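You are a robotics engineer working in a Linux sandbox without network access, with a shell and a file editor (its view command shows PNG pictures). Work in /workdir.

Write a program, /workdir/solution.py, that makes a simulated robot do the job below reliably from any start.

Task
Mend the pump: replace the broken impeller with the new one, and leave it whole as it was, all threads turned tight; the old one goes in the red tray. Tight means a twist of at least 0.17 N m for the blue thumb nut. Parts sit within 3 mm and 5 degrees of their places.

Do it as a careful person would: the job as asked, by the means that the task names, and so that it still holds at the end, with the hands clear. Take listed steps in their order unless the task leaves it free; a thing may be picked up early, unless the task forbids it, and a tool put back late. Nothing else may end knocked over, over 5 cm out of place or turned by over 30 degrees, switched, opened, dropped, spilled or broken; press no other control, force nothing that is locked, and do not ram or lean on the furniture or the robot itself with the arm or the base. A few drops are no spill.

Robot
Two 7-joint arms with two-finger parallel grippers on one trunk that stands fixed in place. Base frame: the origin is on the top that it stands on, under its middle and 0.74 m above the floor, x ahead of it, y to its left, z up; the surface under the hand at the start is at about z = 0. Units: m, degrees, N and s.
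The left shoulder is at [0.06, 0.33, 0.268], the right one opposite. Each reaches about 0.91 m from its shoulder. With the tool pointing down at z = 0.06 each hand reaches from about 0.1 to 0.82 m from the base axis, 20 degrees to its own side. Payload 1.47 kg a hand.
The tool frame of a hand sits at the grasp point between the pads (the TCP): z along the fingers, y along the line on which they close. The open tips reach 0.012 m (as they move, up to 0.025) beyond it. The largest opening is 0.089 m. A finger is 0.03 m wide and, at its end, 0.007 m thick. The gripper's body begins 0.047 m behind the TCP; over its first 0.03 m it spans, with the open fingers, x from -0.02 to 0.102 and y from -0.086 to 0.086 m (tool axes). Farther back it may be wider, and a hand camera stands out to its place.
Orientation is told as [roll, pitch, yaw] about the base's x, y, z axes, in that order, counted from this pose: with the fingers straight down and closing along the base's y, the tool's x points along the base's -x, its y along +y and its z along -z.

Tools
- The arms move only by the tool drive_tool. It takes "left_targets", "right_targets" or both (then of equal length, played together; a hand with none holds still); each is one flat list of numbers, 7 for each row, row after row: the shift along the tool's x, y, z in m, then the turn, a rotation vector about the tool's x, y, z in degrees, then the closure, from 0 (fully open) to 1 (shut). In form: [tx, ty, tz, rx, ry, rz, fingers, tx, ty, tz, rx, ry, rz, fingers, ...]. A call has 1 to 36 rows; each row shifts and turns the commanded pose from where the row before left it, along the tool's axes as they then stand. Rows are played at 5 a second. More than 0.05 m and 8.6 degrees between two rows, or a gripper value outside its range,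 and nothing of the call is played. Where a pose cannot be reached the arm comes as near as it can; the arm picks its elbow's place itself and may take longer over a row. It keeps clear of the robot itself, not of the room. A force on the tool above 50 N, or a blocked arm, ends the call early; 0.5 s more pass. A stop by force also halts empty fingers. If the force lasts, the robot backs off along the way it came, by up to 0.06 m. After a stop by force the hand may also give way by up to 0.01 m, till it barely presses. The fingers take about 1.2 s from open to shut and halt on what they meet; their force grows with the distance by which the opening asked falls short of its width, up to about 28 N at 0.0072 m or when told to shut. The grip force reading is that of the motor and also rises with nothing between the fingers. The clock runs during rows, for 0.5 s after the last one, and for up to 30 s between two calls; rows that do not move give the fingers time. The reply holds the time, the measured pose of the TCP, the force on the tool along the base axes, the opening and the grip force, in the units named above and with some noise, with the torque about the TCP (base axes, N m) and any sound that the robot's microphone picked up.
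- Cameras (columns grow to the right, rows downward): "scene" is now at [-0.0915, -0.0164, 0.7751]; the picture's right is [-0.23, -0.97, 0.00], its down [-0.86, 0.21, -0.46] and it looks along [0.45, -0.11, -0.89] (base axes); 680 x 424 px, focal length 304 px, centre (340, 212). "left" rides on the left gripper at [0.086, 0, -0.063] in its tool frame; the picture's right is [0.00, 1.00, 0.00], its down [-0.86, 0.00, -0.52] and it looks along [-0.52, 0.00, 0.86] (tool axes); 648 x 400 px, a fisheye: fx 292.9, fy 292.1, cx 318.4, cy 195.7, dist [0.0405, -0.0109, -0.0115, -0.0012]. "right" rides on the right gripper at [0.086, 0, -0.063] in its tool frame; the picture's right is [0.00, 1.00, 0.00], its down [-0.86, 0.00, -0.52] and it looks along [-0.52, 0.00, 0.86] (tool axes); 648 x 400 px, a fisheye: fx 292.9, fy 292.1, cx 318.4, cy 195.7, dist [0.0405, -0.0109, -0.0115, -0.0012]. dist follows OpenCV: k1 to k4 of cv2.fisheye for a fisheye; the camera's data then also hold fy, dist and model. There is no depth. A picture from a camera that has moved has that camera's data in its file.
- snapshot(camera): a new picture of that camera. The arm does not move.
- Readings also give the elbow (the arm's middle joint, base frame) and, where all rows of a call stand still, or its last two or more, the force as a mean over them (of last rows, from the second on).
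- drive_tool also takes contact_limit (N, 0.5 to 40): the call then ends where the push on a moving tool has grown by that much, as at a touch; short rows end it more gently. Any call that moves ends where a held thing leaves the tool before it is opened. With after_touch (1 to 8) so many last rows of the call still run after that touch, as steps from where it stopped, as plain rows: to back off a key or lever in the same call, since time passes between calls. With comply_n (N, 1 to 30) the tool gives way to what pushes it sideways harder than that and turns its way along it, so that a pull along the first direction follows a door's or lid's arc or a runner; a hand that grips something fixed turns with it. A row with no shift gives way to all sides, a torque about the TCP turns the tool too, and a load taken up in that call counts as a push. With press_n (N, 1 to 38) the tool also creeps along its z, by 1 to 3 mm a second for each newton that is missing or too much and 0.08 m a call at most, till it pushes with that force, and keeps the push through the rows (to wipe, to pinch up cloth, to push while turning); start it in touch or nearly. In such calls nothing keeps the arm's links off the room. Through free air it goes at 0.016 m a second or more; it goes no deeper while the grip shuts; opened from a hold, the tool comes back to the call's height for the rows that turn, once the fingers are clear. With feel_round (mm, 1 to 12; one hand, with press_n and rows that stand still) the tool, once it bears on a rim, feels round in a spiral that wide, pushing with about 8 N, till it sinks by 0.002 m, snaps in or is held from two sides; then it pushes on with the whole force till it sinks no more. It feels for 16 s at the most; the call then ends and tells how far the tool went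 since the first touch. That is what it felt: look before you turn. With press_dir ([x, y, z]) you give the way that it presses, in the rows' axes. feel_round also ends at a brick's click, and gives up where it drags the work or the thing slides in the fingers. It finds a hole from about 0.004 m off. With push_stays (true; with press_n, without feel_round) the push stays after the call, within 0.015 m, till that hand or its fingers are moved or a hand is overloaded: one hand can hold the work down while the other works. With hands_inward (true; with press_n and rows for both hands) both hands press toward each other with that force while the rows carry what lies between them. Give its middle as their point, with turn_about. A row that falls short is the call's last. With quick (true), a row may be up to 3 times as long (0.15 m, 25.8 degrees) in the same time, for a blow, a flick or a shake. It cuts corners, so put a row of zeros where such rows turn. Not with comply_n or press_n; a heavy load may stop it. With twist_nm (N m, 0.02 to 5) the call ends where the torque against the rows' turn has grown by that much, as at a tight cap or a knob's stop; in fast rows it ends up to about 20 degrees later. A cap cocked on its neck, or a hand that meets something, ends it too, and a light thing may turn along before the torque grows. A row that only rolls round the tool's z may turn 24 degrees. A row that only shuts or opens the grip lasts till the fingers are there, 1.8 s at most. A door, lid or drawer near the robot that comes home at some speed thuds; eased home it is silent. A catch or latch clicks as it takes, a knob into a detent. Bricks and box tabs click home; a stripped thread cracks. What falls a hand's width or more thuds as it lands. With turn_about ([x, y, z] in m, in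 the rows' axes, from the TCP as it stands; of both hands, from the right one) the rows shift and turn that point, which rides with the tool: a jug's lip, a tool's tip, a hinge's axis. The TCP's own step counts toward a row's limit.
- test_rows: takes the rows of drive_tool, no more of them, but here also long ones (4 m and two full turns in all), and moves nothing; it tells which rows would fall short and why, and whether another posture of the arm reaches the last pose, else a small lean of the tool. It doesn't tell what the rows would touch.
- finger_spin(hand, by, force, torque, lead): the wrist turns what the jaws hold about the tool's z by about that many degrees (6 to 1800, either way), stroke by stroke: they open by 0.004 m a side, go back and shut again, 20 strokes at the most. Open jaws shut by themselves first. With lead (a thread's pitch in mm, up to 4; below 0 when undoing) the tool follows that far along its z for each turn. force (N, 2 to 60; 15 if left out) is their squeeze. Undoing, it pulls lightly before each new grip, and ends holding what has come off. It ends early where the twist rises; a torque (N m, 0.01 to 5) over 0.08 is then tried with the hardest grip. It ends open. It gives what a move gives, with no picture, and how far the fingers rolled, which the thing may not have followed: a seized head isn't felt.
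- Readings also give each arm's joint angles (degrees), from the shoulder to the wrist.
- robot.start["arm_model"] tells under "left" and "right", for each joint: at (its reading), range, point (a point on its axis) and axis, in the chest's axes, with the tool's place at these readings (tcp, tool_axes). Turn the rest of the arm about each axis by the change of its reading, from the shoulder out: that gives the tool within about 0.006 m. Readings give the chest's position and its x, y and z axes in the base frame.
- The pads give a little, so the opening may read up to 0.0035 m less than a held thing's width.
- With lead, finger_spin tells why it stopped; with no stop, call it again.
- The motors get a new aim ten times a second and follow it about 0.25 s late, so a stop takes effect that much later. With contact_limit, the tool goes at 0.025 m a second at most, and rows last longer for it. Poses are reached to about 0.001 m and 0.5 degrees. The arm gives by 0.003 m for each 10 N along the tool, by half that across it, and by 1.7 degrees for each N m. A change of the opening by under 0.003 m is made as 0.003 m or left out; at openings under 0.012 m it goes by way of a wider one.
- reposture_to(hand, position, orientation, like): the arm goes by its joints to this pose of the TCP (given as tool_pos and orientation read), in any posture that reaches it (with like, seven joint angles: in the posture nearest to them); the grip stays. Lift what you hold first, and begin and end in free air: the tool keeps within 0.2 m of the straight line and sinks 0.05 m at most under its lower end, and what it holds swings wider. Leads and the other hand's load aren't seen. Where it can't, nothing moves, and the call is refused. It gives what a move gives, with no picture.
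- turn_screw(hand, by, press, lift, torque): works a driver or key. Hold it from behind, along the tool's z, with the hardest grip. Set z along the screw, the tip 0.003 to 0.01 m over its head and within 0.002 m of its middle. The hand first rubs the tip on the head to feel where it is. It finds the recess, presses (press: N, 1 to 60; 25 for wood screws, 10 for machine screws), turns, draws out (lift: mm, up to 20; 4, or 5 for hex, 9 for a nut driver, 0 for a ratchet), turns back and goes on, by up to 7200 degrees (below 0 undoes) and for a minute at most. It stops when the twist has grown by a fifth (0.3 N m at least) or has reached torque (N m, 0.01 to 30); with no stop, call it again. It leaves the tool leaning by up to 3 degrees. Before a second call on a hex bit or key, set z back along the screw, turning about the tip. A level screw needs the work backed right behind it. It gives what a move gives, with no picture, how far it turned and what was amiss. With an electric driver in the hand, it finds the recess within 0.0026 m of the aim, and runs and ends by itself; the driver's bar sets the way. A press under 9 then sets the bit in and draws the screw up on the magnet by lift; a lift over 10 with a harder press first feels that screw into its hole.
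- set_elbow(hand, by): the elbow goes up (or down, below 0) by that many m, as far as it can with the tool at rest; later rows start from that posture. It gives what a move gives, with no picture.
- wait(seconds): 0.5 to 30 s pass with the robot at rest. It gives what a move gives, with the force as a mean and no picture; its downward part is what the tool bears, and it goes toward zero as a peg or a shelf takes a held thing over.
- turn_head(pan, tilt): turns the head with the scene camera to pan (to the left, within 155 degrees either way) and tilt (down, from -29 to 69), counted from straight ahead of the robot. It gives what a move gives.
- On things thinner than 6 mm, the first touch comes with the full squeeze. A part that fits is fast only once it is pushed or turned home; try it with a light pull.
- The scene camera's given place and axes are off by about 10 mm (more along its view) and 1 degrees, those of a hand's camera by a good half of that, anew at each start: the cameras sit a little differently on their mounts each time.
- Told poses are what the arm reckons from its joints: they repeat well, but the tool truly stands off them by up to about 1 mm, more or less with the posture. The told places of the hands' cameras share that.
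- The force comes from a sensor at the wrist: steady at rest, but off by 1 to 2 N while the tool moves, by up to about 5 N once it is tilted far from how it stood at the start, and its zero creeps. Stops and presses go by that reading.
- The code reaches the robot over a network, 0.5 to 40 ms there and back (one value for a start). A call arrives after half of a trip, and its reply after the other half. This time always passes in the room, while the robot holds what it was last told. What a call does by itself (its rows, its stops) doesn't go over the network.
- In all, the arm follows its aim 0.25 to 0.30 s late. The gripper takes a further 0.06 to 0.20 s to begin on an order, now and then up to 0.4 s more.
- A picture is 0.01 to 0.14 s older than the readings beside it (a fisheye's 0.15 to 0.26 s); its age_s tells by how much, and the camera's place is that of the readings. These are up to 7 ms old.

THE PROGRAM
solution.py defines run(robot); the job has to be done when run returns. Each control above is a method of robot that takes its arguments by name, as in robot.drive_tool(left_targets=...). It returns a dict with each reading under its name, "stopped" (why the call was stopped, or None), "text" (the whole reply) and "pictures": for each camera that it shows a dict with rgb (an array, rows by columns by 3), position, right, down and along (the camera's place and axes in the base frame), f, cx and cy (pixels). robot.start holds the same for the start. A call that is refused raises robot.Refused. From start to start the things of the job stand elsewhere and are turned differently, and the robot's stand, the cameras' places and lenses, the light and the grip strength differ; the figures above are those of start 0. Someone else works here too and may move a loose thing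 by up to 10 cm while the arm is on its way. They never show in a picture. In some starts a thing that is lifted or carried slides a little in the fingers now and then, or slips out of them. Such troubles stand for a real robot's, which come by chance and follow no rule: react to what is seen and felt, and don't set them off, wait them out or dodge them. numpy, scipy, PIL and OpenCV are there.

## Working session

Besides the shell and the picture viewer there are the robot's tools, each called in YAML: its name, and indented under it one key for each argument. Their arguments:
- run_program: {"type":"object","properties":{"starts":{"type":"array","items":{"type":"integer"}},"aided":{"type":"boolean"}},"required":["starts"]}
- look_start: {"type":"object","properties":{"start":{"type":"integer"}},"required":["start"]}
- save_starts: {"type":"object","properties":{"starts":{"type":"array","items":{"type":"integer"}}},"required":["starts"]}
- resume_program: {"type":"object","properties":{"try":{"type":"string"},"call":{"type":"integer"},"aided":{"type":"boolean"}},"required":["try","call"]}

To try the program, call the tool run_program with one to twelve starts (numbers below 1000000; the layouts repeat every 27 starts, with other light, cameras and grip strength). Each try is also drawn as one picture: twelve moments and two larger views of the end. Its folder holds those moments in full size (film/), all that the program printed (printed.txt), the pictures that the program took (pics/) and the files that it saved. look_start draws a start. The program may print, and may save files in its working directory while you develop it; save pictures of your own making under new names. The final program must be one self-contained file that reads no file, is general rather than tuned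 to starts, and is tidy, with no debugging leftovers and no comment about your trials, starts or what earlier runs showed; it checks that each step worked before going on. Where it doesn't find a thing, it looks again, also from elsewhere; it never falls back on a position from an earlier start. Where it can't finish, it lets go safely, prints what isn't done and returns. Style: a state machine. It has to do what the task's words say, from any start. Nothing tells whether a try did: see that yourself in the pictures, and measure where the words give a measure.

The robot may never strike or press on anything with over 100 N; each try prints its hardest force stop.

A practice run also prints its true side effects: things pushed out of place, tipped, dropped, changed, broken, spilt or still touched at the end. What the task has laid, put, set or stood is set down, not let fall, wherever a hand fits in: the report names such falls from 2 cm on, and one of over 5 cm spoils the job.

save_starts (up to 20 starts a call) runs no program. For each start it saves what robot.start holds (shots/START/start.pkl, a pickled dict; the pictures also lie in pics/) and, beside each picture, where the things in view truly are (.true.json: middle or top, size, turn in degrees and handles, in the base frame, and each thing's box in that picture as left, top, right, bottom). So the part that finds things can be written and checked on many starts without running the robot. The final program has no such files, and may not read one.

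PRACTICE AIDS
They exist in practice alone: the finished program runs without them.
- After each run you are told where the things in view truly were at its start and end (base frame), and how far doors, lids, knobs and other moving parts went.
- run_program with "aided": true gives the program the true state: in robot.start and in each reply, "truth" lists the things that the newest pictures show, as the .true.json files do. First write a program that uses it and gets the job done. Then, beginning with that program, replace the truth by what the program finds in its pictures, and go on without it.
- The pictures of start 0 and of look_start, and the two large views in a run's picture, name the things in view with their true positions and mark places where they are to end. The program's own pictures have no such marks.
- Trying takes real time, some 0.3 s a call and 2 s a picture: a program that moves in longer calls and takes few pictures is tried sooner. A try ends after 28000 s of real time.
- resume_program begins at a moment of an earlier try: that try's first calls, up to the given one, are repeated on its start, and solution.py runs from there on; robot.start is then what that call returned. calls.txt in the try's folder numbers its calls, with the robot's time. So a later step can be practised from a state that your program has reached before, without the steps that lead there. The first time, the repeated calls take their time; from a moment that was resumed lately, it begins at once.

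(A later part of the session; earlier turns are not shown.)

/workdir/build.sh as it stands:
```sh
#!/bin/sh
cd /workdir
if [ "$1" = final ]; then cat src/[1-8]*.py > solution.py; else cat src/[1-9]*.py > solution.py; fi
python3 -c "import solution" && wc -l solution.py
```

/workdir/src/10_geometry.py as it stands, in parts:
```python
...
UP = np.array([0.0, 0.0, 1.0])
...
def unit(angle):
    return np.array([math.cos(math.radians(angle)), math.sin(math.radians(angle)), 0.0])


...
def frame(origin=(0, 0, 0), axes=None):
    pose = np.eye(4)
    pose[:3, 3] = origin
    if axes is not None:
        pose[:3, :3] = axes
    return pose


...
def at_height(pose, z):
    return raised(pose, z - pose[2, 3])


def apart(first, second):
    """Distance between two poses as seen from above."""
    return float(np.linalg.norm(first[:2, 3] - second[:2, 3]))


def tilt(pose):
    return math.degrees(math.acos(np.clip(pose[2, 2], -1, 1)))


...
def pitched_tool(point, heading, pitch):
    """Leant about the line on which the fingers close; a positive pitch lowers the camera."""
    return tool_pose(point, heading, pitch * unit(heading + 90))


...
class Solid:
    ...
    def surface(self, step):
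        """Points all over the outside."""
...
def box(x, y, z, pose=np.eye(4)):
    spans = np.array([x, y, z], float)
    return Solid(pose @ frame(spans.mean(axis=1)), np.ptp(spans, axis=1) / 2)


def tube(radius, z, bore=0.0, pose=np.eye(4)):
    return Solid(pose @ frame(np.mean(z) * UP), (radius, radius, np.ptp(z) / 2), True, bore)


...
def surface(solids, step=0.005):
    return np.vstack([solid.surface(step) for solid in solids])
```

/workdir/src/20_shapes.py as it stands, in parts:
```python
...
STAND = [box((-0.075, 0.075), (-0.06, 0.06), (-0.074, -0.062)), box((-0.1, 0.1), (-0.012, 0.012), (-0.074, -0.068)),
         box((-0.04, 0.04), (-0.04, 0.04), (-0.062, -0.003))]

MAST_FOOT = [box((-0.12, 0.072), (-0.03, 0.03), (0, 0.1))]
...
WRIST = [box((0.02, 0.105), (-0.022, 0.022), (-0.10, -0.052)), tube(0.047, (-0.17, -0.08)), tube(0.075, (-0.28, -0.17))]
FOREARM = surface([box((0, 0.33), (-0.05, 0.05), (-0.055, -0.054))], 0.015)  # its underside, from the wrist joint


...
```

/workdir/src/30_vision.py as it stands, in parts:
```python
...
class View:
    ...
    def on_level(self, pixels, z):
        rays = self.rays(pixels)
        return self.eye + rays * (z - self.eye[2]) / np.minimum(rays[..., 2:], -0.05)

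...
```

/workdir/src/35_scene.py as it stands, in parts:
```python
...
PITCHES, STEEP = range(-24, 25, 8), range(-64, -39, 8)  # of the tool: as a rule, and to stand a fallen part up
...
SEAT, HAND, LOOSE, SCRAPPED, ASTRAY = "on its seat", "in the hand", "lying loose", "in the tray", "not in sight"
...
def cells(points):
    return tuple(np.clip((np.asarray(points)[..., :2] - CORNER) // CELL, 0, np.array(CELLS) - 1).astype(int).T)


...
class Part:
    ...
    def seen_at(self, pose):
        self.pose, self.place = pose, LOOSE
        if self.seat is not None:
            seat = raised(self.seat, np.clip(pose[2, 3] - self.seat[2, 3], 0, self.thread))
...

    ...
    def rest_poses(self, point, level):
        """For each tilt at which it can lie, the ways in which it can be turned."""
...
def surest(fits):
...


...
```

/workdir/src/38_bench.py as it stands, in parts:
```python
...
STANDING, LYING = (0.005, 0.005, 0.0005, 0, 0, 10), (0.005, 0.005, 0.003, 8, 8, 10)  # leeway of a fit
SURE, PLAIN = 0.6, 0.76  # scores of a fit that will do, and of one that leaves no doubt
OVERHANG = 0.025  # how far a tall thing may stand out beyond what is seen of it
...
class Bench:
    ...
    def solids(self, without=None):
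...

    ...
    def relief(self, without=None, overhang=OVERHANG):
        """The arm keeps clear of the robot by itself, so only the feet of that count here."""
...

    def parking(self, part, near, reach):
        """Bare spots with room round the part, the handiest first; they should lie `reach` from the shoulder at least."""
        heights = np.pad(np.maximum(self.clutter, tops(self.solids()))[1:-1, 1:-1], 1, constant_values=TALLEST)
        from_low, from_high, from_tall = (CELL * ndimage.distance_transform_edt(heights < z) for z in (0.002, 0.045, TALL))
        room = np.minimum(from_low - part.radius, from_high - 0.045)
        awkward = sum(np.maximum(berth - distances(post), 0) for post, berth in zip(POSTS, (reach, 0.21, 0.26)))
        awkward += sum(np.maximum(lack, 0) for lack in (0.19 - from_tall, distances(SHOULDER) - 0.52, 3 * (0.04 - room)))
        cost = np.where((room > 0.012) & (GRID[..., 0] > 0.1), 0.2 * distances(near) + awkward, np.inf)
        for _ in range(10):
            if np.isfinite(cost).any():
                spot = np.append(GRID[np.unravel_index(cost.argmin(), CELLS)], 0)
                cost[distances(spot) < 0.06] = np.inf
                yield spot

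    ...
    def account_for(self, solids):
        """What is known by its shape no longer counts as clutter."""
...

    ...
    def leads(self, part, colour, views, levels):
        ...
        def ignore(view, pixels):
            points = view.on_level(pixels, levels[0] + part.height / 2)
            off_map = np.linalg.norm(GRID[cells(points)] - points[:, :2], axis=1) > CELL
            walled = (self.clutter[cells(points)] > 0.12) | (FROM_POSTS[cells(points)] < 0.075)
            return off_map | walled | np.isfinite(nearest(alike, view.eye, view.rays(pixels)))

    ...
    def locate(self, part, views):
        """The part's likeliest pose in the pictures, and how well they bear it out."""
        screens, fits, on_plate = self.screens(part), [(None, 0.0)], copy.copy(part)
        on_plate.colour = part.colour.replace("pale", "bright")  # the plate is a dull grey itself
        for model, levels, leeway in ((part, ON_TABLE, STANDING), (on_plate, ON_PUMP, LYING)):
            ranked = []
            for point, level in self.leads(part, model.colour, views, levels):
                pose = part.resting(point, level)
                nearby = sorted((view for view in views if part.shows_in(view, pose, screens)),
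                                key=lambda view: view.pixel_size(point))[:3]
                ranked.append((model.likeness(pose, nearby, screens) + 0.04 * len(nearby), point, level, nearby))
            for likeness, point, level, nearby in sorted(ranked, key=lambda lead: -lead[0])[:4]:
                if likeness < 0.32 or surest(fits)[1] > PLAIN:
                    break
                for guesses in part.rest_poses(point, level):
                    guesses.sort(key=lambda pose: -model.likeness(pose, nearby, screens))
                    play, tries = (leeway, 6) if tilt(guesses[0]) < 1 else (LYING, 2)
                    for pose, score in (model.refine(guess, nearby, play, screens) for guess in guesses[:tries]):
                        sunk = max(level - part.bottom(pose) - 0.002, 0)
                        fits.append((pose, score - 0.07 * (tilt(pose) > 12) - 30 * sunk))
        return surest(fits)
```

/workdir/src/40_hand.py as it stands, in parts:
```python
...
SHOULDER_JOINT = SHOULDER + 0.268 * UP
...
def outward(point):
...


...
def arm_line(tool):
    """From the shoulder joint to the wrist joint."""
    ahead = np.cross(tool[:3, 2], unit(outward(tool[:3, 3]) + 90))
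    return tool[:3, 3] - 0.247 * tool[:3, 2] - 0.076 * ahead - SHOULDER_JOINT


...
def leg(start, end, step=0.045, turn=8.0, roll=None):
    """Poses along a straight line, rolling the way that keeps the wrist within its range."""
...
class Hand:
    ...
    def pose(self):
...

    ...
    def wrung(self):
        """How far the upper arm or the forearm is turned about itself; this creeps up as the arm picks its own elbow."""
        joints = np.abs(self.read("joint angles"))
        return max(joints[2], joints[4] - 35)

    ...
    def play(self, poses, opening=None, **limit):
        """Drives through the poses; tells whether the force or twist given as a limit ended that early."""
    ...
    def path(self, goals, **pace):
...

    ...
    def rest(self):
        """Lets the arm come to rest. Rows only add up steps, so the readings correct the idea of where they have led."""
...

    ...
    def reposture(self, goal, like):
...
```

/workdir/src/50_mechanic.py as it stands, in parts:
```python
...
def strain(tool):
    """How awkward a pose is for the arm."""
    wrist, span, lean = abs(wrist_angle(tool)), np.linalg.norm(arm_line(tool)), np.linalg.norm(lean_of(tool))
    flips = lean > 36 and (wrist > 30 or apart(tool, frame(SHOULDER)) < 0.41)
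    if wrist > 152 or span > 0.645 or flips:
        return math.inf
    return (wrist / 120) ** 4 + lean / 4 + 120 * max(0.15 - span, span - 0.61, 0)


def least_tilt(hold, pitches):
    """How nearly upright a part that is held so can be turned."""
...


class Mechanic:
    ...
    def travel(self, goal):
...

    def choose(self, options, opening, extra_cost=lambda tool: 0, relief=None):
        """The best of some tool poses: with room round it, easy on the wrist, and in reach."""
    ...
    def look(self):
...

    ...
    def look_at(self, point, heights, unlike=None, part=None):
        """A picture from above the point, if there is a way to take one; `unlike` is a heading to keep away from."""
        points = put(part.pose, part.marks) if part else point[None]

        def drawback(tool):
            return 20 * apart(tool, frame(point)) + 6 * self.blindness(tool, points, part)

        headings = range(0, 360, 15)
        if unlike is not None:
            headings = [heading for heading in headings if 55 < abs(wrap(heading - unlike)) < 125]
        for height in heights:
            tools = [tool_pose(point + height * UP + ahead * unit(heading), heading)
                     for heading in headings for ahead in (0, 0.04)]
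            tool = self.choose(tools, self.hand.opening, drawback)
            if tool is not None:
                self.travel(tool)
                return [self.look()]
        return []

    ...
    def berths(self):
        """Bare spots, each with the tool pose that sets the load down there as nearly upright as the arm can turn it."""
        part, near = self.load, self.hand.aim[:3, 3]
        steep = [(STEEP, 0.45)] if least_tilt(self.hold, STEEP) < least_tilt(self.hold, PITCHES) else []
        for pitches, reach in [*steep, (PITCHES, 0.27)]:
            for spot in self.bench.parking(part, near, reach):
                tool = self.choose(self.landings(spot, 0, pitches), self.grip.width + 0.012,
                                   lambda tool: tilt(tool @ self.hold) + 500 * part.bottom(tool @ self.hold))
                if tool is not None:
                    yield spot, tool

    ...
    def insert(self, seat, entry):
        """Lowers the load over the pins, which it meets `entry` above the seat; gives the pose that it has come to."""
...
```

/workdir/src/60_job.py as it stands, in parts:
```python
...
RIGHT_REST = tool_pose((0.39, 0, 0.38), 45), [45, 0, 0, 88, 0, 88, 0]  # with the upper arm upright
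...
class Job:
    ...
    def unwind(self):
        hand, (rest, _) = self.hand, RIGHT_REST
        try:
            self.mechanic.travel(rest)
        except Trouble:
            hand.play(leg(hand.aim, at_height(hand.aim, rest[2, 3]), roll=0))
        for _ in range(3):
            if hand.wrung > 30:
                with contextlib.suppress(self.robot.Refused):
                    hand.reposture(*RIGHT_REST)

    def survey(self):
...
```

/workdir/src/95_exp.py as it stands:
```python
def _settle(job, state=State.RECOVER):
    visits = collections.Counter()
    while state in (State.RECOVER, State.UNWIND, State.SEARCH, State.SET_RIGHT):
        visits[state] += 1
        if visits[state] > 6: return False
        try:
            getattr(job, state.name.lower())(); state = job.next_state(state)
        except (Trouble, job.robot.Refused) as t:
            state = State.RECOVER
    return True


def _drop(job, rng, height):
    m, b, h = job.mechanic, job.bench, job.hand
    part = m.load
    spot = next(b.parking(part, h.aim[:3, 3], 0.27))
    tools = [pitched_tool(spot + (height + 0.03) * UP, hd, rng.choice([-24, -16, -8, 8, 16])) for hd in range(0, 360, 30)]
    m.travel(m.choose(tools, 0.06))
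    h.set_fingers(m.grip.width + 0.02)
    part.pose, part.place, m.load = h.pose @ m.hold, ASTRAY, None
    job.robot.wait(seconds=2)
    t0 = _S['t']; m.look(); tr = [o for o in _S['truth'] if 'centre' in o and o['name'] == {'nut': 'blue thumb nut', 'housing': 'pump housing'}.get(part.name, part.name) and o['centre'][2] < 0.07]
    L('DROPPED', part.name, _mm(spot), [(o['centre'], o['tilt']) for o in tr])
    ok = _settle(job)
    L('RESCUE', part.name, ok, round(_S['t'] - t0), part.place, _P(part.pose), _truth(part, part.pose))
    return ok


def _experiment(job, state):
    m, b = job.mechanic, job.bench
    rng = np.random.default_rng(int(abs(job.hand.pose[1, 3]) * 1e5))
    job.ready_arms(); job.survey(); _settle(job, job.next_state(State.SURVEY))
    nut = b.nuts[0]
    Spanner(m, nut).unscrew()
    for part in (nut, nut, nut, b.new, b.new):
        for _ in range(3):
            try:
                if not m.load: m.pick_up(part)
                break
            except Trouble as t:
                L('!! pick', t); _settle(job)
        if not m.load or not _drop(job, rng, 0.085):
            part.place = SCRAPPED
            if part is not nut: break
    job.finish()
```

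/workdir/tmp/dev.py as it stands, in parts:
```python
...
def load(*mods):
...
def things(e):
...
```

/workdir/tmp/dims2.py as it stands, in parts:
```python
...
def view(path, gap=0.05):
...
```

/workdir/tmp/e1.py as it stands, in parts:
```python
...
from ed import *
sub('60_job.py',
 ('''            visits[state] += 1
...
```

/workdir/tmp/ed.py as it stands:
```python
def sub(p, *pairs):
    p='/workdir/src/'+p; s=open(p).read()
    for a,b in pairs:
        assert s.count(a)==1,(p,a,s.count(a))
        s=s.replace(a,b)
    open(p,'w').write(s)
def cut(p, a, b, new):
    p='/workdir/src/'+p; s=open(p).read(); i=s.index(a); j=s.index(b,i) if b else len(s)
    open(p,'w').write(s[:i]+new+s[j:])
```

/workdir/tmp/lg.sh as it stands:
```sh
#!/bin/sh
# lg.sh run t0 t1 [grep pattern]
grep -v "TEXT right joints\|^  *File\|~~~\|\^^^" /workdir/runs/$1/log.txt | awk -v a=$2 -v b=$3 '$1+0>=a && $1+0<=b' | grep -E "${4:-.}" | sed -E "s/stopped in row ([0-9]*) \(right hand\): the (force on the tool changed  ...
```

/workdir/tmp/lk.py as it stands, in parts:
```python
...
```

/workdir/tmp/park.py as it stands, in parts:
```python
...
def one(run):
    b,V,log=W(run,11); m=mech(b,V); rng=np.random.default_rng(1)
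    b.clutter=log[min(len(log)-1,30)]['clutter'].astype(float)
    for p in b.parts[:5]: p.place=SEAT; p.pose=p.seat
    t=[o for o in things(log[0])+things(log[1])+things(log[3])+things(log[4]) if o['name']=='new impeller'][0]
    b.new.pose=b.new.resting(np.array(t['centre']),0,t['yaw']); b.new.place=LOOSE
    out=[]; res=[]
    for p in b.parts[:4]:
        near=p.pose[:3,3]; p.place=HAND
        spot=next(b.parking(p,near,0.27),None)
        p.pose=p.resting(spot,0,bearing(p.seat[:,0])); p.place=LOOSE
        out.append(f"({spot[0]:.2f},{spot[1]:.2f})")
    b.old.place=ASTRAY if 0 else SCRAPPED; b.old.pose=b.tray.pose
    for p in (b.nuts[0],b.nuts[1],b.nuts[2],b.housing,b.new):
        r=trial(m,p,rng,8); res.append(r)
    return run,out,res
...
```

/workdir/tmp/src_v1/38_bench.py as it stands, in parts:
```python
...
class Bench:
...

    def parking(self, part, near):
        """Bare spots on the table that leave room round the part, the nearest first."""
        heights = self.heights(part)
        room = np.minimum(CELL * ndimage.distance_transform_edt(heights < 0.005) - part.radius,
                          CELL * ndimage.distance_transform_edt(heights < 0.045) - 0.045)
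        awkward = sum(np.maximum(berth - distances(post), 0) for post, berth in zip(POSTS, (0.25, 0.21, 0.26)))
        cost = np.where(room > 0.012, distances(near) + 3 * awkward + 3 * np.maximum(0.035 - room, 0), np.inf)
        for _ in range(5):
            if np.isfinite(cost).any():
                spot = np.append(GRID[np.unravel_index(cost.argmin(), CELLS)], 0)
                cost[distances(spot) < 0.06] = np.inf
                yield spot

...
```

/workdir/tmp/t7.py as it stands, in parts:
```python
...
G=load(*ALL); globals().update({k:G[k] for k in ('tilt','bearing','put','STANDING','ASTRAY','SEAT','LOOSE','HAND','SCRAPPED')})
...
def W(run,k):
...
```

```bash
cd /workdir; sh tmp/lg.sh 033_start137 280 405 | grep -v " look \|set_e" | cut -c1-190 | head -75
```

```text
 283.5 #177 d8 [279.7,247.2,98.2] [0.2,-0.1,-75.0] F [0.1,0.0,0.1] Tz 0.0 gap 0.0449 J [21,-15,-27] 
 284.5 choose [279.9,246.4,98.0] w24 lean[0.0,-0.0]
 287.3 #181 d10 [280.2,246.4,97.9] [-0.2,0.3,-135.1] F [-0.1,0.0,-0.3] Tz 0.0 gap 0.0449 J [10,-7,28] 
 288.3 locate nut n4 0.77 [279.6,246.5,15.3] yaw179.7 tilt179.3 
 288.3 next_state -> SET_RIGHT call 183
 288.3 choose [273.0,253.1,28.8] w-65 lean[-5.7,-5.6]
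 296.3 #185 d1 [280.2,246.6,97.9] [-0.2,0.3,-135.0] F [-0.2,0.1,-0.5] Tz 0.0 gap 0.0409 J [10,-7,28] 
 296.3 choose [279.6,246.5,78.8] w24 lean[0.0,-0.0]
 297.6 #187 d3 [280.0,246.5,80.0] [0.1,-0.1,-135.1] F [-0.2,0.3,-0.3] Tz 0.01 gap 0.0409 J [10,-8,29] 
 298.7 recognise nut n1 0.85 [279.6,246.4,15.4] yaw179.7 tilt179.1 
 302.6 #190 d15 [273.2,252.6,78.9] [-0.5,-8.1,-45.0] F [-0.2,-0.3,-0.5] Tz 0.02 gap 0.0409 J [24,-26,-49] 
 303.6 recognise nut n2 0.87 [279.7,246.5,15.6] yaw179.7 tilt179.6 
 304.9 #193 d1 [273.3,253.3,78.6] [0.2,-8.2,-45.1] F [0.0,-0.5,-0.6] Tz 0.02 gap 0.0409 J [23,-26,-48] 
 307.6 #194 d11 {c5.0} [272.4,253.6,28.6] [0.2,-8.2,-45.1] F [-0.1,-0.6,-0.3] Tz 0.02 gap 0.0409 J [22,-28,-47] 
 308.7 recognise nut n1 0.84 [279.8,246.4,15.4] yaw179.7 tilt179.6 
 310.9 #197 d1 [272.4,253.6,28.9] [0.2,-8.2,-45.6] F [-0.1,-0.5,-0.2] Tz 0.02 gap 0.0248 J [22,-28,-46] 
 310.9 take nut [-8.1,0.1,14.7]
 311.9 #198 d2 {c12} [272.4,253.6,36.9] [0.2,-8.2,-45.6] F [0.0,-0.4,-0.5] Tz 0.01 gap 0.0248 J [22,-28,-47] 
 311.9 choose none
 311.9 choose [303.8,113.6,32.0] w-14 lean[54.1,-14.5]
 316.6 #200 d19 [302.8,113.5,51.5] [0.0,56.2,-105.3] F [-1.2,2.5,2.7] Tz -0.21 gap 0.0248 J [-4,-25,1] 
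 317.6 measure_hold nut 0.84 [-8.6,-0.1,15.0] tilt115.3 yaw-45.5 err[-1.4,-1.6,-0.9] tt116 ty123
 320.2 #203 d10 {c3.5} [303.3,113.6,32.5] [0.0,56.1,-105.3] F [-1.3,2.2,3.1] Tz -0.23 gap 0.0248 J [-4,-24,0] STOP9 as was asked; the commanded p
 321.4 #204 d1 [303.3,113.5,32.4] [0.0,56.1,-105.3] F [-1.2,2.4,2.6] Tz -0.21 gap 0.037 J [-4,-24,0] 
 322.3 #205 d1 [303.3,112.7,67.5] [0.0,56.1,-105.3] F [-0.9,2.4,2.6] Tz -0.18 gap 0.037 J [-4,-26,1] 
 322.3 release lying loose
 322.3 choose [305.3,121.0,220.0] w-14 lean[0.0,-0.0]
 326.0 #207 d11 [305.2,120.6,220.0] [-0.2,0.0,-105.2] F [-0.1,0.1,-0.6] Tz 0.0 gap 0.037 J [77,-28,7] 
 328.5 choose [305.3,121.0,220.0] w46 lean[0.0,-0.0]
 331.3 #212 d10 [304.9,120.6,220.2] [-0.1,0.0,-165.1] F [-0.1,0.2,-0.9] Tz 0.0 gap 0.037 J [28,-5,50] 
 332.3 locate nut n2 0.70 [278.4,120.6,12.2] yaw55.4 tilt86.0 err[-0.8,-1.1,-0.3] tt90 ty168
 332.3 choose [280.2,127.9,102.7] w49 lean[0.0,-0.0]
 336.9 #216 d7 [280.1,128.4,102.9] [-0.1,-0.1,-165.0] F [0.0,0.0,-0.6] Tz 0.0 gap 0.037 J [27,-11,57] 
 337.9 choose [280.2,127.9,102.7] w-11 lean[0.0,-0.0]
 340.7 #220 d10 [280.2,127.8,102.6] [-0.1,0.1,-105.1] F [0.2,0.1,-0.6] Tz 0.01 gap 0.037 J [36,-16,1] 
 341.7 locate nut n4 0.72 [278.4,120.8,12.3] yaw31.5 tilt85.9 err[-0.9,-0.9,-0.2] tt90 ty168
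 341.7 next_state -> SET_RIGHT call 222
 341.7 choose [282.7,138.6,32.5] w-12 lean[-7.8,1.9]
 350.2 #224 d1 [280.3,127.9,102.6] [-0.1,0.1,-105.1] F [0.2,0.0,-0.5] Tz 0.01 gap 0.0409 J [36,-16,1] 
 350.2 choose [278.4,120.8,82.5] w49 lean[0.0,-0.0]
 352.9 #226 d10 [279.0,120.8,82.3] [0.3,-0.1,-164.8] F [-0.1,-0.2,-0.4] Tz 0.01 gap 0.0409 J [26,-12,58] 
 354.0 recognise nut n1 0.80 [279.4,121.1,14.0] yaw17.7 tilt87.2 err[0.4,-0.7,1.4] tt90 ty168
 357.1 #229 d11 [284.8,139.2,84.1] [0.2,-8.9,-105.2] F [-0.1,-0.2,-0.8] Tz 0.01 gap 0.0409 J [34,-20,4] 
 358.1 recognise nut n2 0.77 [278.3,121.0,12.5] yaw9.9 tilt88.0 err[-0.9,-0.7,-0.2] tt90 ty168
 359.4 #232 d1 [283.4,139.4,81.5] [0.8,-10.1,-104.6] F [-0.1,-0.6,-0.8] Tz -0.01 gap 0.0409 J [33,-21,4] 
 362.2 #233 d11 {c5.0} [283.0,139.5,31.6] [0.7,-10.1,-104.6] F [-0.2,-0.2,-0.6] Tz 0.01 gap 0.0409 J [31,-24,6] 
 363.2 recognise nut n1 0.87 [278.4,120.3,13.0] yaw-32.6 tilt91.6 err[-1.1,-1.3,-0.2] tt90 ty168
 365.5 #236 d1 [283.1,139.4,31.9] [0.8,-10.1,-104.6] F [-0.1,-0.3,-0.6] Tz 0.0 gap 0.0251 J [31,-24,6] 
 365.5 take nut [-15.3,0.0,22.4]
 366.5 #237 d2 {c12} [283.2,139.4,40.1] [0.8,-10.1,-104.6] F [-0.3,-0.4,-0.9] Tz 0.0 gap 0.0251 J [31,-24,6] 
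 366.5 choose [282.5,127.4,29.8] w-26 lean[48.0,-0.0]
 369.8 #239 d13 [282.6,127.1,49.3] [0.1,47.8,-90.0] F [-0.9,2.6,2.0] Tz -0.09 gap 0.0251 J [43,-24,-31] 
 372.1 measure_hold nut 0.87 [-16.0,0.1,22.1] tilt33.3 yaw5.7 err[-0.6,-2.0,-1.0] tt32 ty127
 374.8 #243 d10 {c3.5} [282.6,127.5,30.0] [0.0,47.9,-90.1] F [-0.9,2.1,2.5] Tz -0.09 gap 0.0251 J [14,-44,-5] STOP9 as was asked; the commanded p
 376.0 #244 d1 [282.6,127.5,30.0] [0.0,48.0,-90.1] F [-1.1,2.6,2.0] Tz -0.12 gap 0.036 J [14,-44,-5] 
 376.8 #245 d1 [282.8,127.0,65.3] [0.1,47.9,-90.0] F [-1.0,2.6,1.9] Tz -0.1 gap 0.036 J [17,-49,1] 
 376.8 release lying loose
 376.8 choose [282.7,133.2,220.0] w-26 lean[0.0,-0.0]
 379.8 #247 d10 [282.9,133.2,220.5] [0.0,0.0,-90.1] F [0.2,0.0,-0.6] Tz 0.0 gap 0.036 J [-29,-160,143] 
 381.7 test_rows right hand would fall short: row 4,5 (row 4: joint 6,7 at its end (1 is at the shoulder); short by 0.001 m a
 381.7 test_rows right hand would fall short: row 4,5,6 (row 4: joint 6,7 at its end (1 is at the shoulder); short by 0.001 
 381.7 test_rows right hand would fall short: row 4,5,6 (row 4: joint 6,7 at its end (1 is at the shoulder); short by 0.001 
 381.7 choose [282.7,133.2,220.0] w-86 lean[0.0,-0.0]
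 384.7 #255 d10 [282.4,133.2,219.7] [-0.1,0.2,-29.8] F [0.2,0.1,-0.5] Tz 0.0 gap 0.036 J [-24,-163,84] 
 386.6 locate nut n2 0.86 [283.5,130.2,-0.1] yaw-0.0 tilt0.0 err[-0.5,-1.8,-0.6] tt0 ty122
 386.6 next_state -> UNWIND call 258
 391.9 #259 d16 [347.4,53.2,327.3] [0.1,0.2,-92.6] F [0.1,0.0,-0.8] Tz 0.0 gap 0.036 J [-8,-175,143] 
 391.9 TEXT right hand out of reach,approached as far as the arm can: row 10 (row 10: joint 5,6 at its end (1 is at the shoulder); short by 0.011 m and 5.0 degrees)
 393.1 #260 d3 [327.8,76.8,299.4] [-0.1,-0.2,-74.8] F [-0.2,-0.1,-0.3] Tz 0.01 gap 0.036 J [-16,-170,126] 
 394.0 #261 d2 [328.2,76.5,317.2] [-0.1,-0.2,-74.9] F [-0.1,-0.1,-0.6] Tz 0.0 gap 0.036 J [-8,-175,129] 
 394.0 TEXT right hand out of reach,approached as far as the arm can: row 1 (row 1: joint 5,6 at its end (1 is at the shoulder); short by 0.023 m and 0.0 degrees)
 394.8 #262 d1 [327.1,76.5,299.3] [-0.1,-0.2,-74.9] F [-0.2,0.0,-0.4] Tz 0.01 gap 0.036 J [-8,-175,129] 
 394.8 !! unwind: the arm falls short of its aim
 397.2 #264 d10 [342.3,56.6,328.9] [0.2,0.2,-90.0] F [-0.3,0.1,-0.7] Tz 0.0 gap 0.036 J [-8,-175,141] 
 397.2 TEXT right hand out of reach,approached as far as the arm can: row 4 (row 4: joint 5,6 at its end (1 is at the shoulder); short by 0.016 m and 8.0 degrees)
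```

```bash
cd /workdir; sh tmp/lg.sh 033_start142 255 273 | cut -c1-190; echo; sh tmp/lg.sh 033_start148 345 362 | cut -c1-190; grep -h "blocked" runs/033_start148/log.txt | cut -c1-300 | head -3
```

```text
 256.0 #158 d1 [304.0,176.6,79.4] [0.4,-8.0,-60.1] F [0.2,-0.3,0.2] Tz 0.0 gap 0.0404 J [21,-22,-40] 
 258.8 #159 d11 {c5.0} [304.6,175.8,29.5] [0.4,-8.1,-60.1] F [0.4,-0.2,0.1] Tz -0.01 gap 0.0404 J [20,-24,-38] 
 259.9 look 30 [304.7,176.0,30.0] w-56 lean[-6.7,-4.3]
 259.9 recognise nut n1 0.80 [309.9,168.0,15.7] yaw180.0 tilt179.5 err[-0.1,-1.0,0.2] tt180 ty171
 262.1 #162 d1 [304.7,176.0,29.9] [0.4,-8.0,-60.1] F [0.4,-0.4,0.3] Tz 0.0 gap 0.0248 J [20,-24,-38] 
 262.1 take nut [-6.7,0.1,15.2]
 263.1 #163 d2 {c12} [304.8,176.7,37.0] [0.4,-8.0,-60.1] F [0.3,-0.7,0.1] Tz 0.0 gap 0.0248 J [20,-24,-38] 
 263.1 choose [252.5,136.9,31.2] w-22 lean[56.0,-0.0]
 267.1 #165 d15 [254.4,136.7,65.5] [0.1,56.3,-89.6] F [-0.7,-0.3,-0.5] Tz -0.05 gap 0.0248 J [57,-9,-54] STOP15 arm was blocked; the commanded
 267.1 !! set_right: STOP15 arm was blocked; the commanded
 269.1 #167 d2 {c12} [255.5,137.3,74.3] [0.3,56.3,-89.5] F [-0.2,0.2,-0.6] Tz -0.03 gap 0.0248 J [59,-9,-53] 
 269.1 choose [252.5,136.9,31.2] w-22 lean[56.0,-0.0]
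 271.9 #169 d5 [266.9,136.5,76.3] [1.6,56.6,-89.2] F [0.1,0.5,-0.4] Tz 0.01 gap 0.0248 J [58,-11,-52] STOP5 arm was blocked; the commanded
 271.9 !! recover: STOP5 arm was blocked; the commanded

 345.1 #221 d2 {c12} [223.3,-181.3,36.5] [1.5,-10.6,-126.6] F [-0.5,-0.2,0.6] Tz -0.01 gap 0.0245 J [14,2,-10] 
 345.1 choose [465.8,-392.5,28.8] w-9 lean[-0.0,-64.0]
 350.3 #223 d20 [466.0,-391.8,49.7] [0.0,64.0,179.9] F [-0.6,0.0,0.4] Tz -0.01 gap 0.0245 J [-126,-175,55] 
 351.2 #224 set_e 0 {'hand': 'right','by': 0.3} [466.0,-392.1,49.9] [0.1,64.0,-180.0] F [-0.5,0.1,0.7] Tz -0.02 gap 0.0245 J [-126,-175,55] 
 352.2 look 45 [466.0,-392.1,49.9] w-9 lean[-0.1,-64.0]
 352.2 measure_hold nut 0.80 [-9.0,0.2,15.2] tilt106.0 yaw-105.0 err[-0.1,-0.2,-1.0] tt105 ty-73
 354.3 #227 d9 {c3.5} [466.4,-394.8,39.4] [2.6,64.3,-177.5] F [-0.6,0.4,0.1] Tz -0.07 gap 0.0245 J [-131,-175,46] STOP7 arm was blocked (forearm on so
 354.3 !! set_right: STOP7 arm was blocked (forearm on so
 356.4 #229 d2 {c12} [466.4,-395.0,45.6] [2.1,64.2,-178.0] F [-0.6,0.3,0.1] Tz -0.05 gap 0.0245 J [-130,-174,46] 
 356.4 TEXT the right forearm leant on something,up to 18 N | hardest press of base,trunk or arm so far: 48 N
 361.8 #230 d24 [389.9,0.1,379.4] [0.0,0.4,-135.1] F [0.0,0.2,0.4] Tz -0.02 gap 0.0245 J [-72,-37,29] 
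 361.8 TEXT hardest press of base,trunk or arm so far: 48 N
 354.3    #227 drive 9 {'contact_limit': 3.5} [466.4, -394.8, 39.4] [2.6, 64.3, -177.5] F [-0.6, 0.4, 0.1] Tz -0.07 gap 0.0245 J [-131, -175, 46] stopped in row 7 (right hand): the arm was blocked (forearm on something outside); the commanded pose is now the measured one 
 354.3 !! set_right: stopped in row 7 (right hand): the arm was blocked (forearm on something outside); the commanded pose is now t
```

```bash
cd /workdir; sh tmp/lg.sh 033_start146 183 232 | grep -v "set_e" | cut -c1-170 | tail -22;  sh tmp/lg.sh 033_start148 228 251 | grep -v "set_e" | cut -c1-170 | tail -12; grep -c . runs/033_start135/log.txt; grep -E "TEXT|STOP|stopped" runs/033_start135/log.txt | grep -v "was asked" | cut -c1-220 | head
```

```text
 201.8 next_state -> SEARCH call 108
 201.8 choose [280.3,0.2,220.0] w56 lean[0.0,-0.0]
 205.2 #110 d7 [280.5,0.5,220.3] [0.0,-0.3,-179.9] F [0.2,0.3,0.3] Tz 0.0 gap 0.0448 J [33,10,48] 
 206.3 look 20 [280.3,0.5,220.4] w56 lean[-0.0,0.2]
 206.3 choose [280.3,0.2,220.0] w-4 lean[0.0,-0.0]
 209.1 #114 d10 [280.8,0.3,219.9] [0.0,-0.1,-120.0] F [-0.1,0.0,0.2] Tz 0.01 gap 0.0448 J [26,7,-10] 
 210.2 look 21 [280.7,0.2,219.8] w-4 lean[-0.1,-0.0]
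 210.2 locate nut n2 0.78 [281.1,0.6,3.6] yaw-0.0 tilt0.0 err[0.1,-0.4,3.1] tt0 ty-98
 210.2 next_state -> REMOVE_NUT call 116
 210.2 choose none
 210.2 choose [282.0,-1.1,34.7] w116 lean[20.8,12.0]
 215.2 #118 d1 [280.7,0.2,219.8] [0.0,-0.1,-120.1] F [0.0,-0.1,0.3] Tz 0.01 gap 0.0328 J [26,7,-10] 
 215.2 choose [321.1,0.6,84.7] w52 lean[0.0,-0.0]
 218.3 #120 d11 [320.5,1.1,84.3] [0.0,0.0,-179.7] F [-0.1,0.3,0.3] Tz 0.0 gap 0.0328 J [30,-4,55] 
 219.3 look 22 [320.6,1.0,84.6] w51 lean[0.0,-0.0]
 219.3 recognise nut n1 0.84 [283.6,0.4,3.3] yaw-19.8 tilt0.0 err[2.6,-0.6,2.8] tt0 ty-98
 223.7 #123 d17 [284.4,-2.3,84.4] [-0.1,-24.2,100.3] F [0.1,0.1,0.2] Tz 0.02 gap 0.0328 J [28,55,83] 
 224.7 look 23 [284.6,-2.1,84.5] w135 lean[23.8,4.1]
 224.7 recognise nut n2 0.68 [283.1,0.4,2.8] yaw-19.8 tilt0.0 err[2.1,-0.6,2.3] tt0 ty-98
 225.9 #126 d1 [283.3,-1.0,84.5] [-0.2,-24.2,100.3] F [-0.2,-0.2,0.3] Tz 0.0 gap 0.0328 J [28,55,84] 
 228.7 #127 d11 {c5.0} [284.0,-1.5,42.2] [0.0,-23.7,100.2] F [-0.4,0.0,0.4] Tz 0.0 gap 0.0328 J [29,62,75] STOP11 as was asked; the commanded p
 228.7 !! pick the nut is not where it was seen
 231.6 choose [195.3,-1.7,32.8] w143 lean[7.7,2.1]
 236.3 #139 d1 [222.2,-59.5,220.5] [-0.2,0.3,-120.2] F [-0.5,-0.3,0.4] Tz -0.02 gap 0.0401 J [15,9,-9] 
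 236.3 choose [195.6,-2.8,82.8] w22 lean[0.0,-0.0]
 238.8 #141 d9 [194.6,-2.3,82.6] [0.0,-0.4,-134.9] F [-0.5,-0.2,-0.1] Tz -0.01 gap 0.0401 J [30,6,18] 
 239.8 look 26 [194.8,-2.5,82.9] w22 lean[-0.1,0.1]
 239.8 recognise nut n1 0.80 [196.0,-1.6,3.1] yaw10.0 tilt0.0 err[2.0,1.4,2.6] tt0 ty-77
 244.5 #144 d19 [195.7,-0.5,81.7] [0.3,-7.8,115.0] F [-0.3,-0.1,0.2] Tz -0.02 gap 0.0401 J [45,28,109] 
 246.4 look 27 [195.6,-0.3,81.9] w133 lean[7.1,3.4]
 246.4 recognise nut n2 0.80 [195.0,-2.9,1.0] yaw9.8 tilt0.0 err[1.0,0.1,0.5] tt0 ty-77
 247.6 #148 d1 [195.1,-2.4,79.7] [-0.2,-8.3,114.7] F [-0.5,0.2,0.3] Tz -0.02 gap 0.0401 J [44,29,108] 
 250.3 #149 d10 {c5.0} [194.3,-2.0,36.9] [-0.2,-8.3,114.7] F [-1.1,-1.2,1.9] Tz -0.03 gap 0.0401 J [47,20,114] STOP10 as was asked; the commanded p
 250.3 !! pick the nut is not where it was seen
5709
2173.3       TEXT right hand out of reach, approached as far as the arm can: row 8 (row 8: the arm would meet the robot's body; short by 0.013 m and 6.0 degrees)
2947.1       TEXT heard: thud
```

```bash
cd /workdir; python3 - <<'EOF'
import pickle,numpy as np
log=pickle.load(open('runs/033_start135/log.pkl','rb'))
last=None
for k,e in enumerate(log):
    t=e['truth']; t=t['things'] if isinstance(t,dict) else t
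    for o in t:
        if o['name']=='pump leaflet':
            if last is None or np.linalg.norm(np.array(o['centre'])-last)>0.001: print(k,round(e['t']),o['centre'],o['yaw'],np.round(e['tool'][:3,3],3)); 
            last=np.array(o['centre'])
EOF
python3 tmp/lk.py 033_start146 2 2 22@150,100,500,400 23@150,100,500,400
```

```text
0 12 [0.526, -0.242, 0.133] -98.0 [ 0.36  -0.38   0.361]
117 770 [0.533, -0.244, 0.133] -97.0 [ 0.53  -0.504  0.158]
130 847 [0.539, -0.244, 0.133] -96.0 [ 0.553 -0.505  0.158]
131 852 [0.537, -0.242, 0.133] -96.0 [ 0.581 -0.476  0.228]
154 991 [0.541, -0.238, 0.133] -95.0 [ 0.581 -0.497  0.158]
167 1072 [0.542, -0.234, 0.133] -95.0 [ 0.592 -0.483  0.158]
168 1077 [0.548, -0.235, 0.133] -94.0 [ 0.558 -0.503  0.158]
204 1281 [0.552, -0.23, 0.133] -93.0 [ 0.598 -0.483  0.157]
```

View /workdir/tmp/o.png

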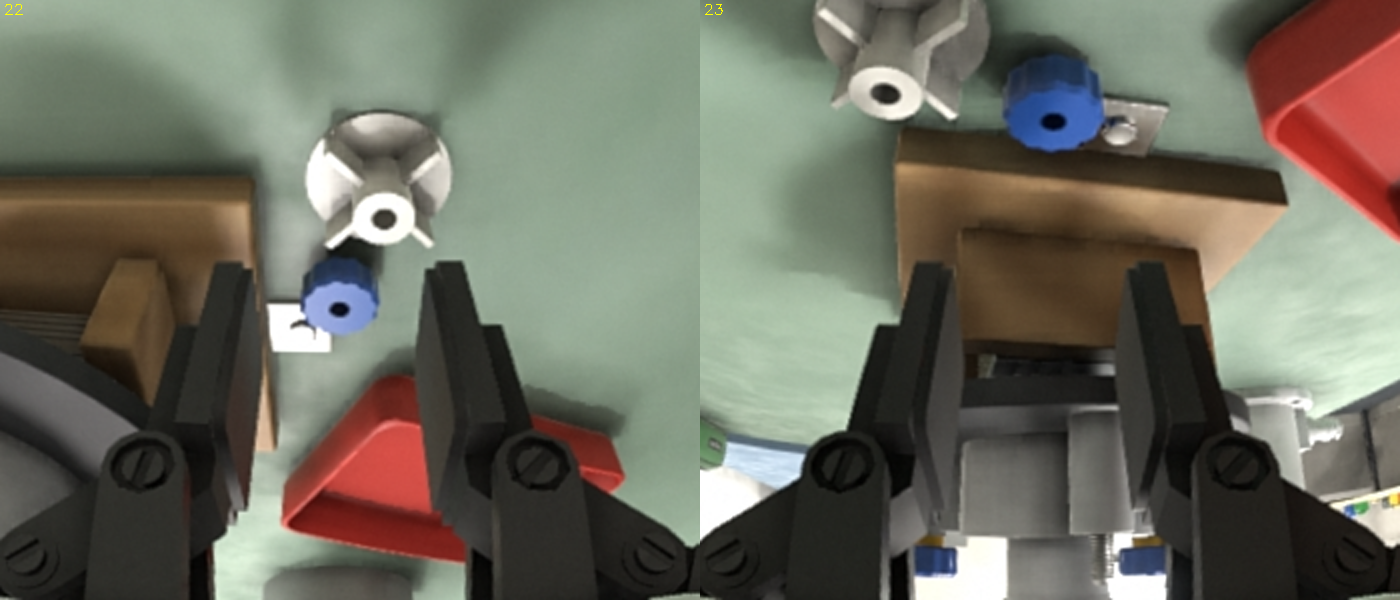

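```bash
cd /workdir; python3 - <<'EOF'
import sys; sys.path.insert(0,'tmp')
from ed import *
sub('20_shapes.py',
("""         box((-0.04, 0.04), (-0.04, 0.04), (-0.062, -0.003))]
""","""         box((-0.04, 0.04), (-0.04, 0.04), (-0.062, -0.003)),
         *(tube(0.005, (-0.068, -0.062), pose=frame((x, 0, 0))) for x in (-0.088, 0.088))]
"""),
("""FOREARM = surface([box((0, 0.33), (-0.05, 0.05), (-0.055, -0.054))], 0.015)  # its underside, from the wrist joint
""","""# The underside and the end of the forearm, from the wrist joint.
FOREARM = surface([box((-0.05, 0.33), (-0.05, 0.05), (-0.055, -0.054)), box((-0.051, -0.05), (-0.05, 0.05), (-0.05, 0.05))], 0.015)
"""))
sub('40_hand.py',
("""    ahead = np.cross(tool[:3, 2], unit(outward(tool[:3, 3]) + 90))
    return tool[:3, 3] - 0.247 * tool[:3, 2] - 0.076 * ahead - SHOULDER_JOINT
""","""    axis, forearm = tool[:3, 2], unit(outward(tool[:3, 3])) - UP
    ahead = forearm - (forearm @ axis) * axis
    return tool[:3, 3] - 0.247 * axis - 0.076 * ahead / (np.linalg.norm(ahead) + 1e-9) - SHOULDER_JOINT
"""),
("joints[4] - 35","joints[4] - 60"))
sub('50_mechanic.py',
("    flips = lean > 36 and (wrist > 30 or apart(tool, frame(SHOULDER)) < 0.41)\n","    flips = lean > 36 and not 75 < wrist < 125  # leant far, the tool has to stay square to the forearm\n"),
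("""        steep = [(STEEP, 0.45)] if least_tilt(self.hold, STEEP) < least_tilt(self.hold, PITCHES) else []
        for pitches, reach in [*steep, (PITCHES, 0.27)]:
            for spot in self.bench.parking(part, near, reach):
""","""        steep = least_tilt(self.hold, STEEP) < least_tilt(self.hold, PITCHES)
        for pitches in [STEEP, PITCHES] if steep else [PITCHES]:
            for spot in self.bench.parking(part, near):
"""),
("""            tool = self.choose(tools, self.hand.opening, drawback)
            if tool is not None:
                self.travel(tool)
                return [self.look()]
""","""            tool = self.choose(tools, self.hand.opening, drawback, self.bench.relief(overhang=2 * OVERHANG))
            if tool is not None:
                self.travel(tool)
                return [self.look()]
"""))
sub('38_bench.py',
('''    def parking(self, part, near, reach):
        """Bare spots with room round the part, the handiest first; they should lie `reach` from the shoulder at least."""''',
'''    def parking(self, part, near):
        """Bare spots on the table that leave room round the part, the handiest first."""'''),
("(reach, 0.21, 0.26)","(0.27, 0.21, 0.26)"),
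("""            return off_map | walled | np.isfinite(""","""            for z in (0.05, 0.09, 0.13):
                walled |= self.clutter[cells(view.on_level(pixels, z))] > 0.22
            return off_map | walled | np.isfinite("""))
sub('60_job.py',
('''        hand, (rest, _) = self.hand, RIGHT_REST
        try:
            self.mechanic.travel(rest)
        except Trouble:
            hand.play(leg(hand.aim, at_height(hand.aim, rest[2, 3]), roll=0))
        for _ in range(3):
            if hand.wrung > 30:
                with contextlib.suppress(self.robot.Refused):
                    hand.reposture(*RIGHT_REST)
''','''        with contextlib.suppress(Trouble):  # wrung, the arm may not get all the way
            self.mechanic.travel(RIGHT_REST[0])
        for _ in range(3):
            if self.hand.wrung > 30 and self.hand.pose[2, 3] > 0.25:
                with contextlib.suppress(self.robot.Refused):
                    self.hand.reposture(*RIGHT_REST)
'''))
sub('95_exp.py',("b.parking(part, h.aim[:3, 3], 0.27)","b.parking(part, h.aim[:3, 3])"),
("""    spot = next(b.parking(part, h.aim[:3, 3]))
    tools = [pitched_tool(spot + (height + 0.03) * UP, hd, rng.choice([-24, -16, -8, 8, 16])) for hd in range(0, 360, 30)]
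    m.travel(m.choose(tools, 0.06))
""","""    for spot in b.parking(part, h.aim[:3, 3]):
        tool = m.choose([pitched_tool(spot + (height + 0.03) * UP, hd, -64) for hd in range(0, 360, 15)], 0.06, lambda t: 5 * rng.random())
        if tool is not None: break
    m.travel(tool)
"""),
("_drop(job, rng, 0.085)","_drop(job, rng, rng.uniform(0.015, 0.035))"),
("if visits[state] > 6","if visits[state] > 4"),
("            if part is not nut: break\n","            break\n"))
EOF
sed -i 's/b.parking(p,near,0.27)/b.parking(p,near)/' tmp/park.py; ./build.sh; python3 tmp/cls.py 032_start139 032_start134; cat > tmp/surv.py <<'EOF'
import sys,glob; sys.path.insert(0,'tmp')
from t7 import *
from multiprocessing import Pool
def one(run):
    b,V,log=W(run,10); b.clutter=G['carve'](np.full(G['CELLS'],G['TALLEST']),[V[k] for k in range(11)]); b.new.place=b.tray.place=ASTRAY
    for p in b.parts[:5]: p.place=SEAT; p.pose=p.seat
    b.account_for(b.solids()); out=[run]
    for p in (b.new,b.tray):
        t=time.time(); r=b.locate(p,[V[k] for k in range(11)])
        c=[o for e in log[:11] for o in things(e) if o['name']=={'tray':'red tray'}.get(p.name,p.name) and 'centre' in o]
        err=np.linalg.norm(r[0][:2,3]-c[0]['centre'][:2])*1000 if c and r[0] is not None else -1
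        out.append(f"{r[1]:.2f} e{err:.1f} t{tilt(r[0]) if r[0] is not None else -1:.0f} {time.time()-t:.1f}s")
        if r[0] is not None: p.seen_at(r[0]); b.account_for(p.solids)
    return ' | '.join(out)
if __name__=='__main__':
    runs=[r.split('/')[1] for a in sys.argv[1:] for r in sorted(glob.glob(f'runs/{a}_start*'))]
    with Pool(2) as P:
        for o in P.imap(one,runs): print(o,flush=True)
EOF
python3 tmp/surv.py 026 031
```

```text
1773 solution.py
139 16 nut was 0.58  40.3 | now 0.58 tilt 93 true 90 err 5.9 9.6s
139 27 nut was 0.70  79.7 | now 0.70 tilt 80 true 90 err 1.5 9.6s
134 22 nut was 0.74  86.2 | now 0.74 tilt 86 true 90 err 1.7 7.3s
134 52 nut was 0.67  86.5 | now 0.69 tilt 86 true 90 err 3.5 8.2s
026_start108 | 0.87 e0.6 t0 18.0s | 0.83 e1.4 t0 6.2s
026_start109 | 0.87 e0.4 t0 19.0s | 0.81 e1.3 t0 5.1s
026_start110 | 0.92 e0.3 t0 23.9s | 0.81 e1.1 t0 7.6s
026_start112 | 0.87 e1.2 t0 21.9s | 0.82 e2.7 t0 4.9s
026_start114 | 0.86 e0.4 t0 24.1s | 0.80 e1.4 t0 5.5s
026_start115 | 0.86 e0.9 t0 19.6s | 0.78 e1.1 t0 5.0s
026_start117 | 0.90 e0.7 t0 21.7s | 0.86 e1.1 t0 5.6s
026_start118 | 0.90 e1.1 t0 19.5s | 0.79 e0.5 t0 7.3s
026_start119 | 0.90 e0.4 t0 23.4s | 0.80 e1.1 t0 6.9s
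026_start120 | 0.86 e1.3 t0 21.9s | 0.86 e1.1 t0 5.9s
026_start121 | 0.92 e0.4 t0 19.7s | 0.82 e1.8 t0 6.5s
026_start122 | 0.90 e1.0 t0 20.7s | 0.81 e2.4 t0 4.7s
031_start112 | 0.87 e0.4 t0 20.7s | 0.83 e2.5 t0 5.1s
031_start114 | 0.89 e0.5 t0 23.3s | 0.82 e1.4 t0 5.8s
031_start123 | 0.86 e0.4 t0 20.4s | 0.76 e1.4 t0 3.7s
031_start124 | 0.91 e0.5 t0 20.5s | 0.76 e0.9 t0 8.1s
031_start125 | 0.86 e0.4 t0 21.3s | 0.76 e1.2 t0 5.9s
031_start126 | 0.90 e0.5 t0 20.4s | 0.76 e2.1 t0 5.4s
031_start127 | 0.87 e0.9 t0 21.5s | 0.80 e1.9 t0 5.0s
031_start128 | 0.91 e0.4 t0 22.7s | 0.81 e1.5 t0 4.0s
031_start130 | 0.91 e0.4 t0 19.5s | 0.82 e1.0 t0 5.9s
031_start131 | 0.85 e1.4 t0 25.2s | 0.81 e0.6 t0 4.4s
031_start132 | 0.90 e0.4 t0 20.0s | 0.82 e1.4 t0 4.8s
031_start133 | 0.87 e2.3 t0 19.9s | 0.81 e1.1 t0 4.0s
```

```bash
cd /workdir; python3 - <<'EOF'
import sys; sys.path.insert(0,'tmp')
from ed import *
sub('38_bench.py',("SURE, PLAIN = 0.6, 0.76","SURE, PLAIN = 0.6, 0.78"),
("""                if likeness < 0.32 or surest(fits)[1] > PLAIN:
                    break
                for guesses in part.rest_poses(point, level):
""","""                for guesses in part.rest_poses(point, level):
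                    if likeness < 0.32 or surest(fits)[1] > PLAIN:
                        break
"""))
sub('50_mechanic.py',("""            tool = self.choose(tools, self.hand.opening, drawback, self.bench.relief(overhang=2 * OVERHANG))
""","""            tool = self.choose(tools, self.hand.opening, drawback, relief)
"""),("""        headings = range(0, 360, 15)
        if unlike""","""        headings, relief = range(0, 360, 15), self.bench.relief(overhang=2 * OVERHANG)
        if unlike"""))
EOF
./build.sh; python3 tmp/surv.py 031 | head -4
```

```text
1773 solution.py
031_start112 | 0.87 e0.4 t0 13.8s | 0.83 e2.5 t0 4.5s
031_start114 | 0.89 e0.5 t0 14.2s | 0.82 e1.4 t0 5.3s
031_start123 | 0.86 e0.4 t0 12.7s | 0.78 e1.2 t0 11.7s
031_start124 | 0.91 e0.5 t0 15.2s | 0.76 e0.9 t0 9.0sTraceback (most recent call last):
  File "/workdir/tmp/surv.py", line 18, in <module>
    for o in P.imap(one,runs): print(o,flush=True)
                               ~~~~~^^^^^^^^^^^^^^
BrokenPipeError: [Errno 32] Broken pipe
Exception ignored on flushing sys.stdout:
BrokenPipeError: [Errno 32] Broken pipe
```

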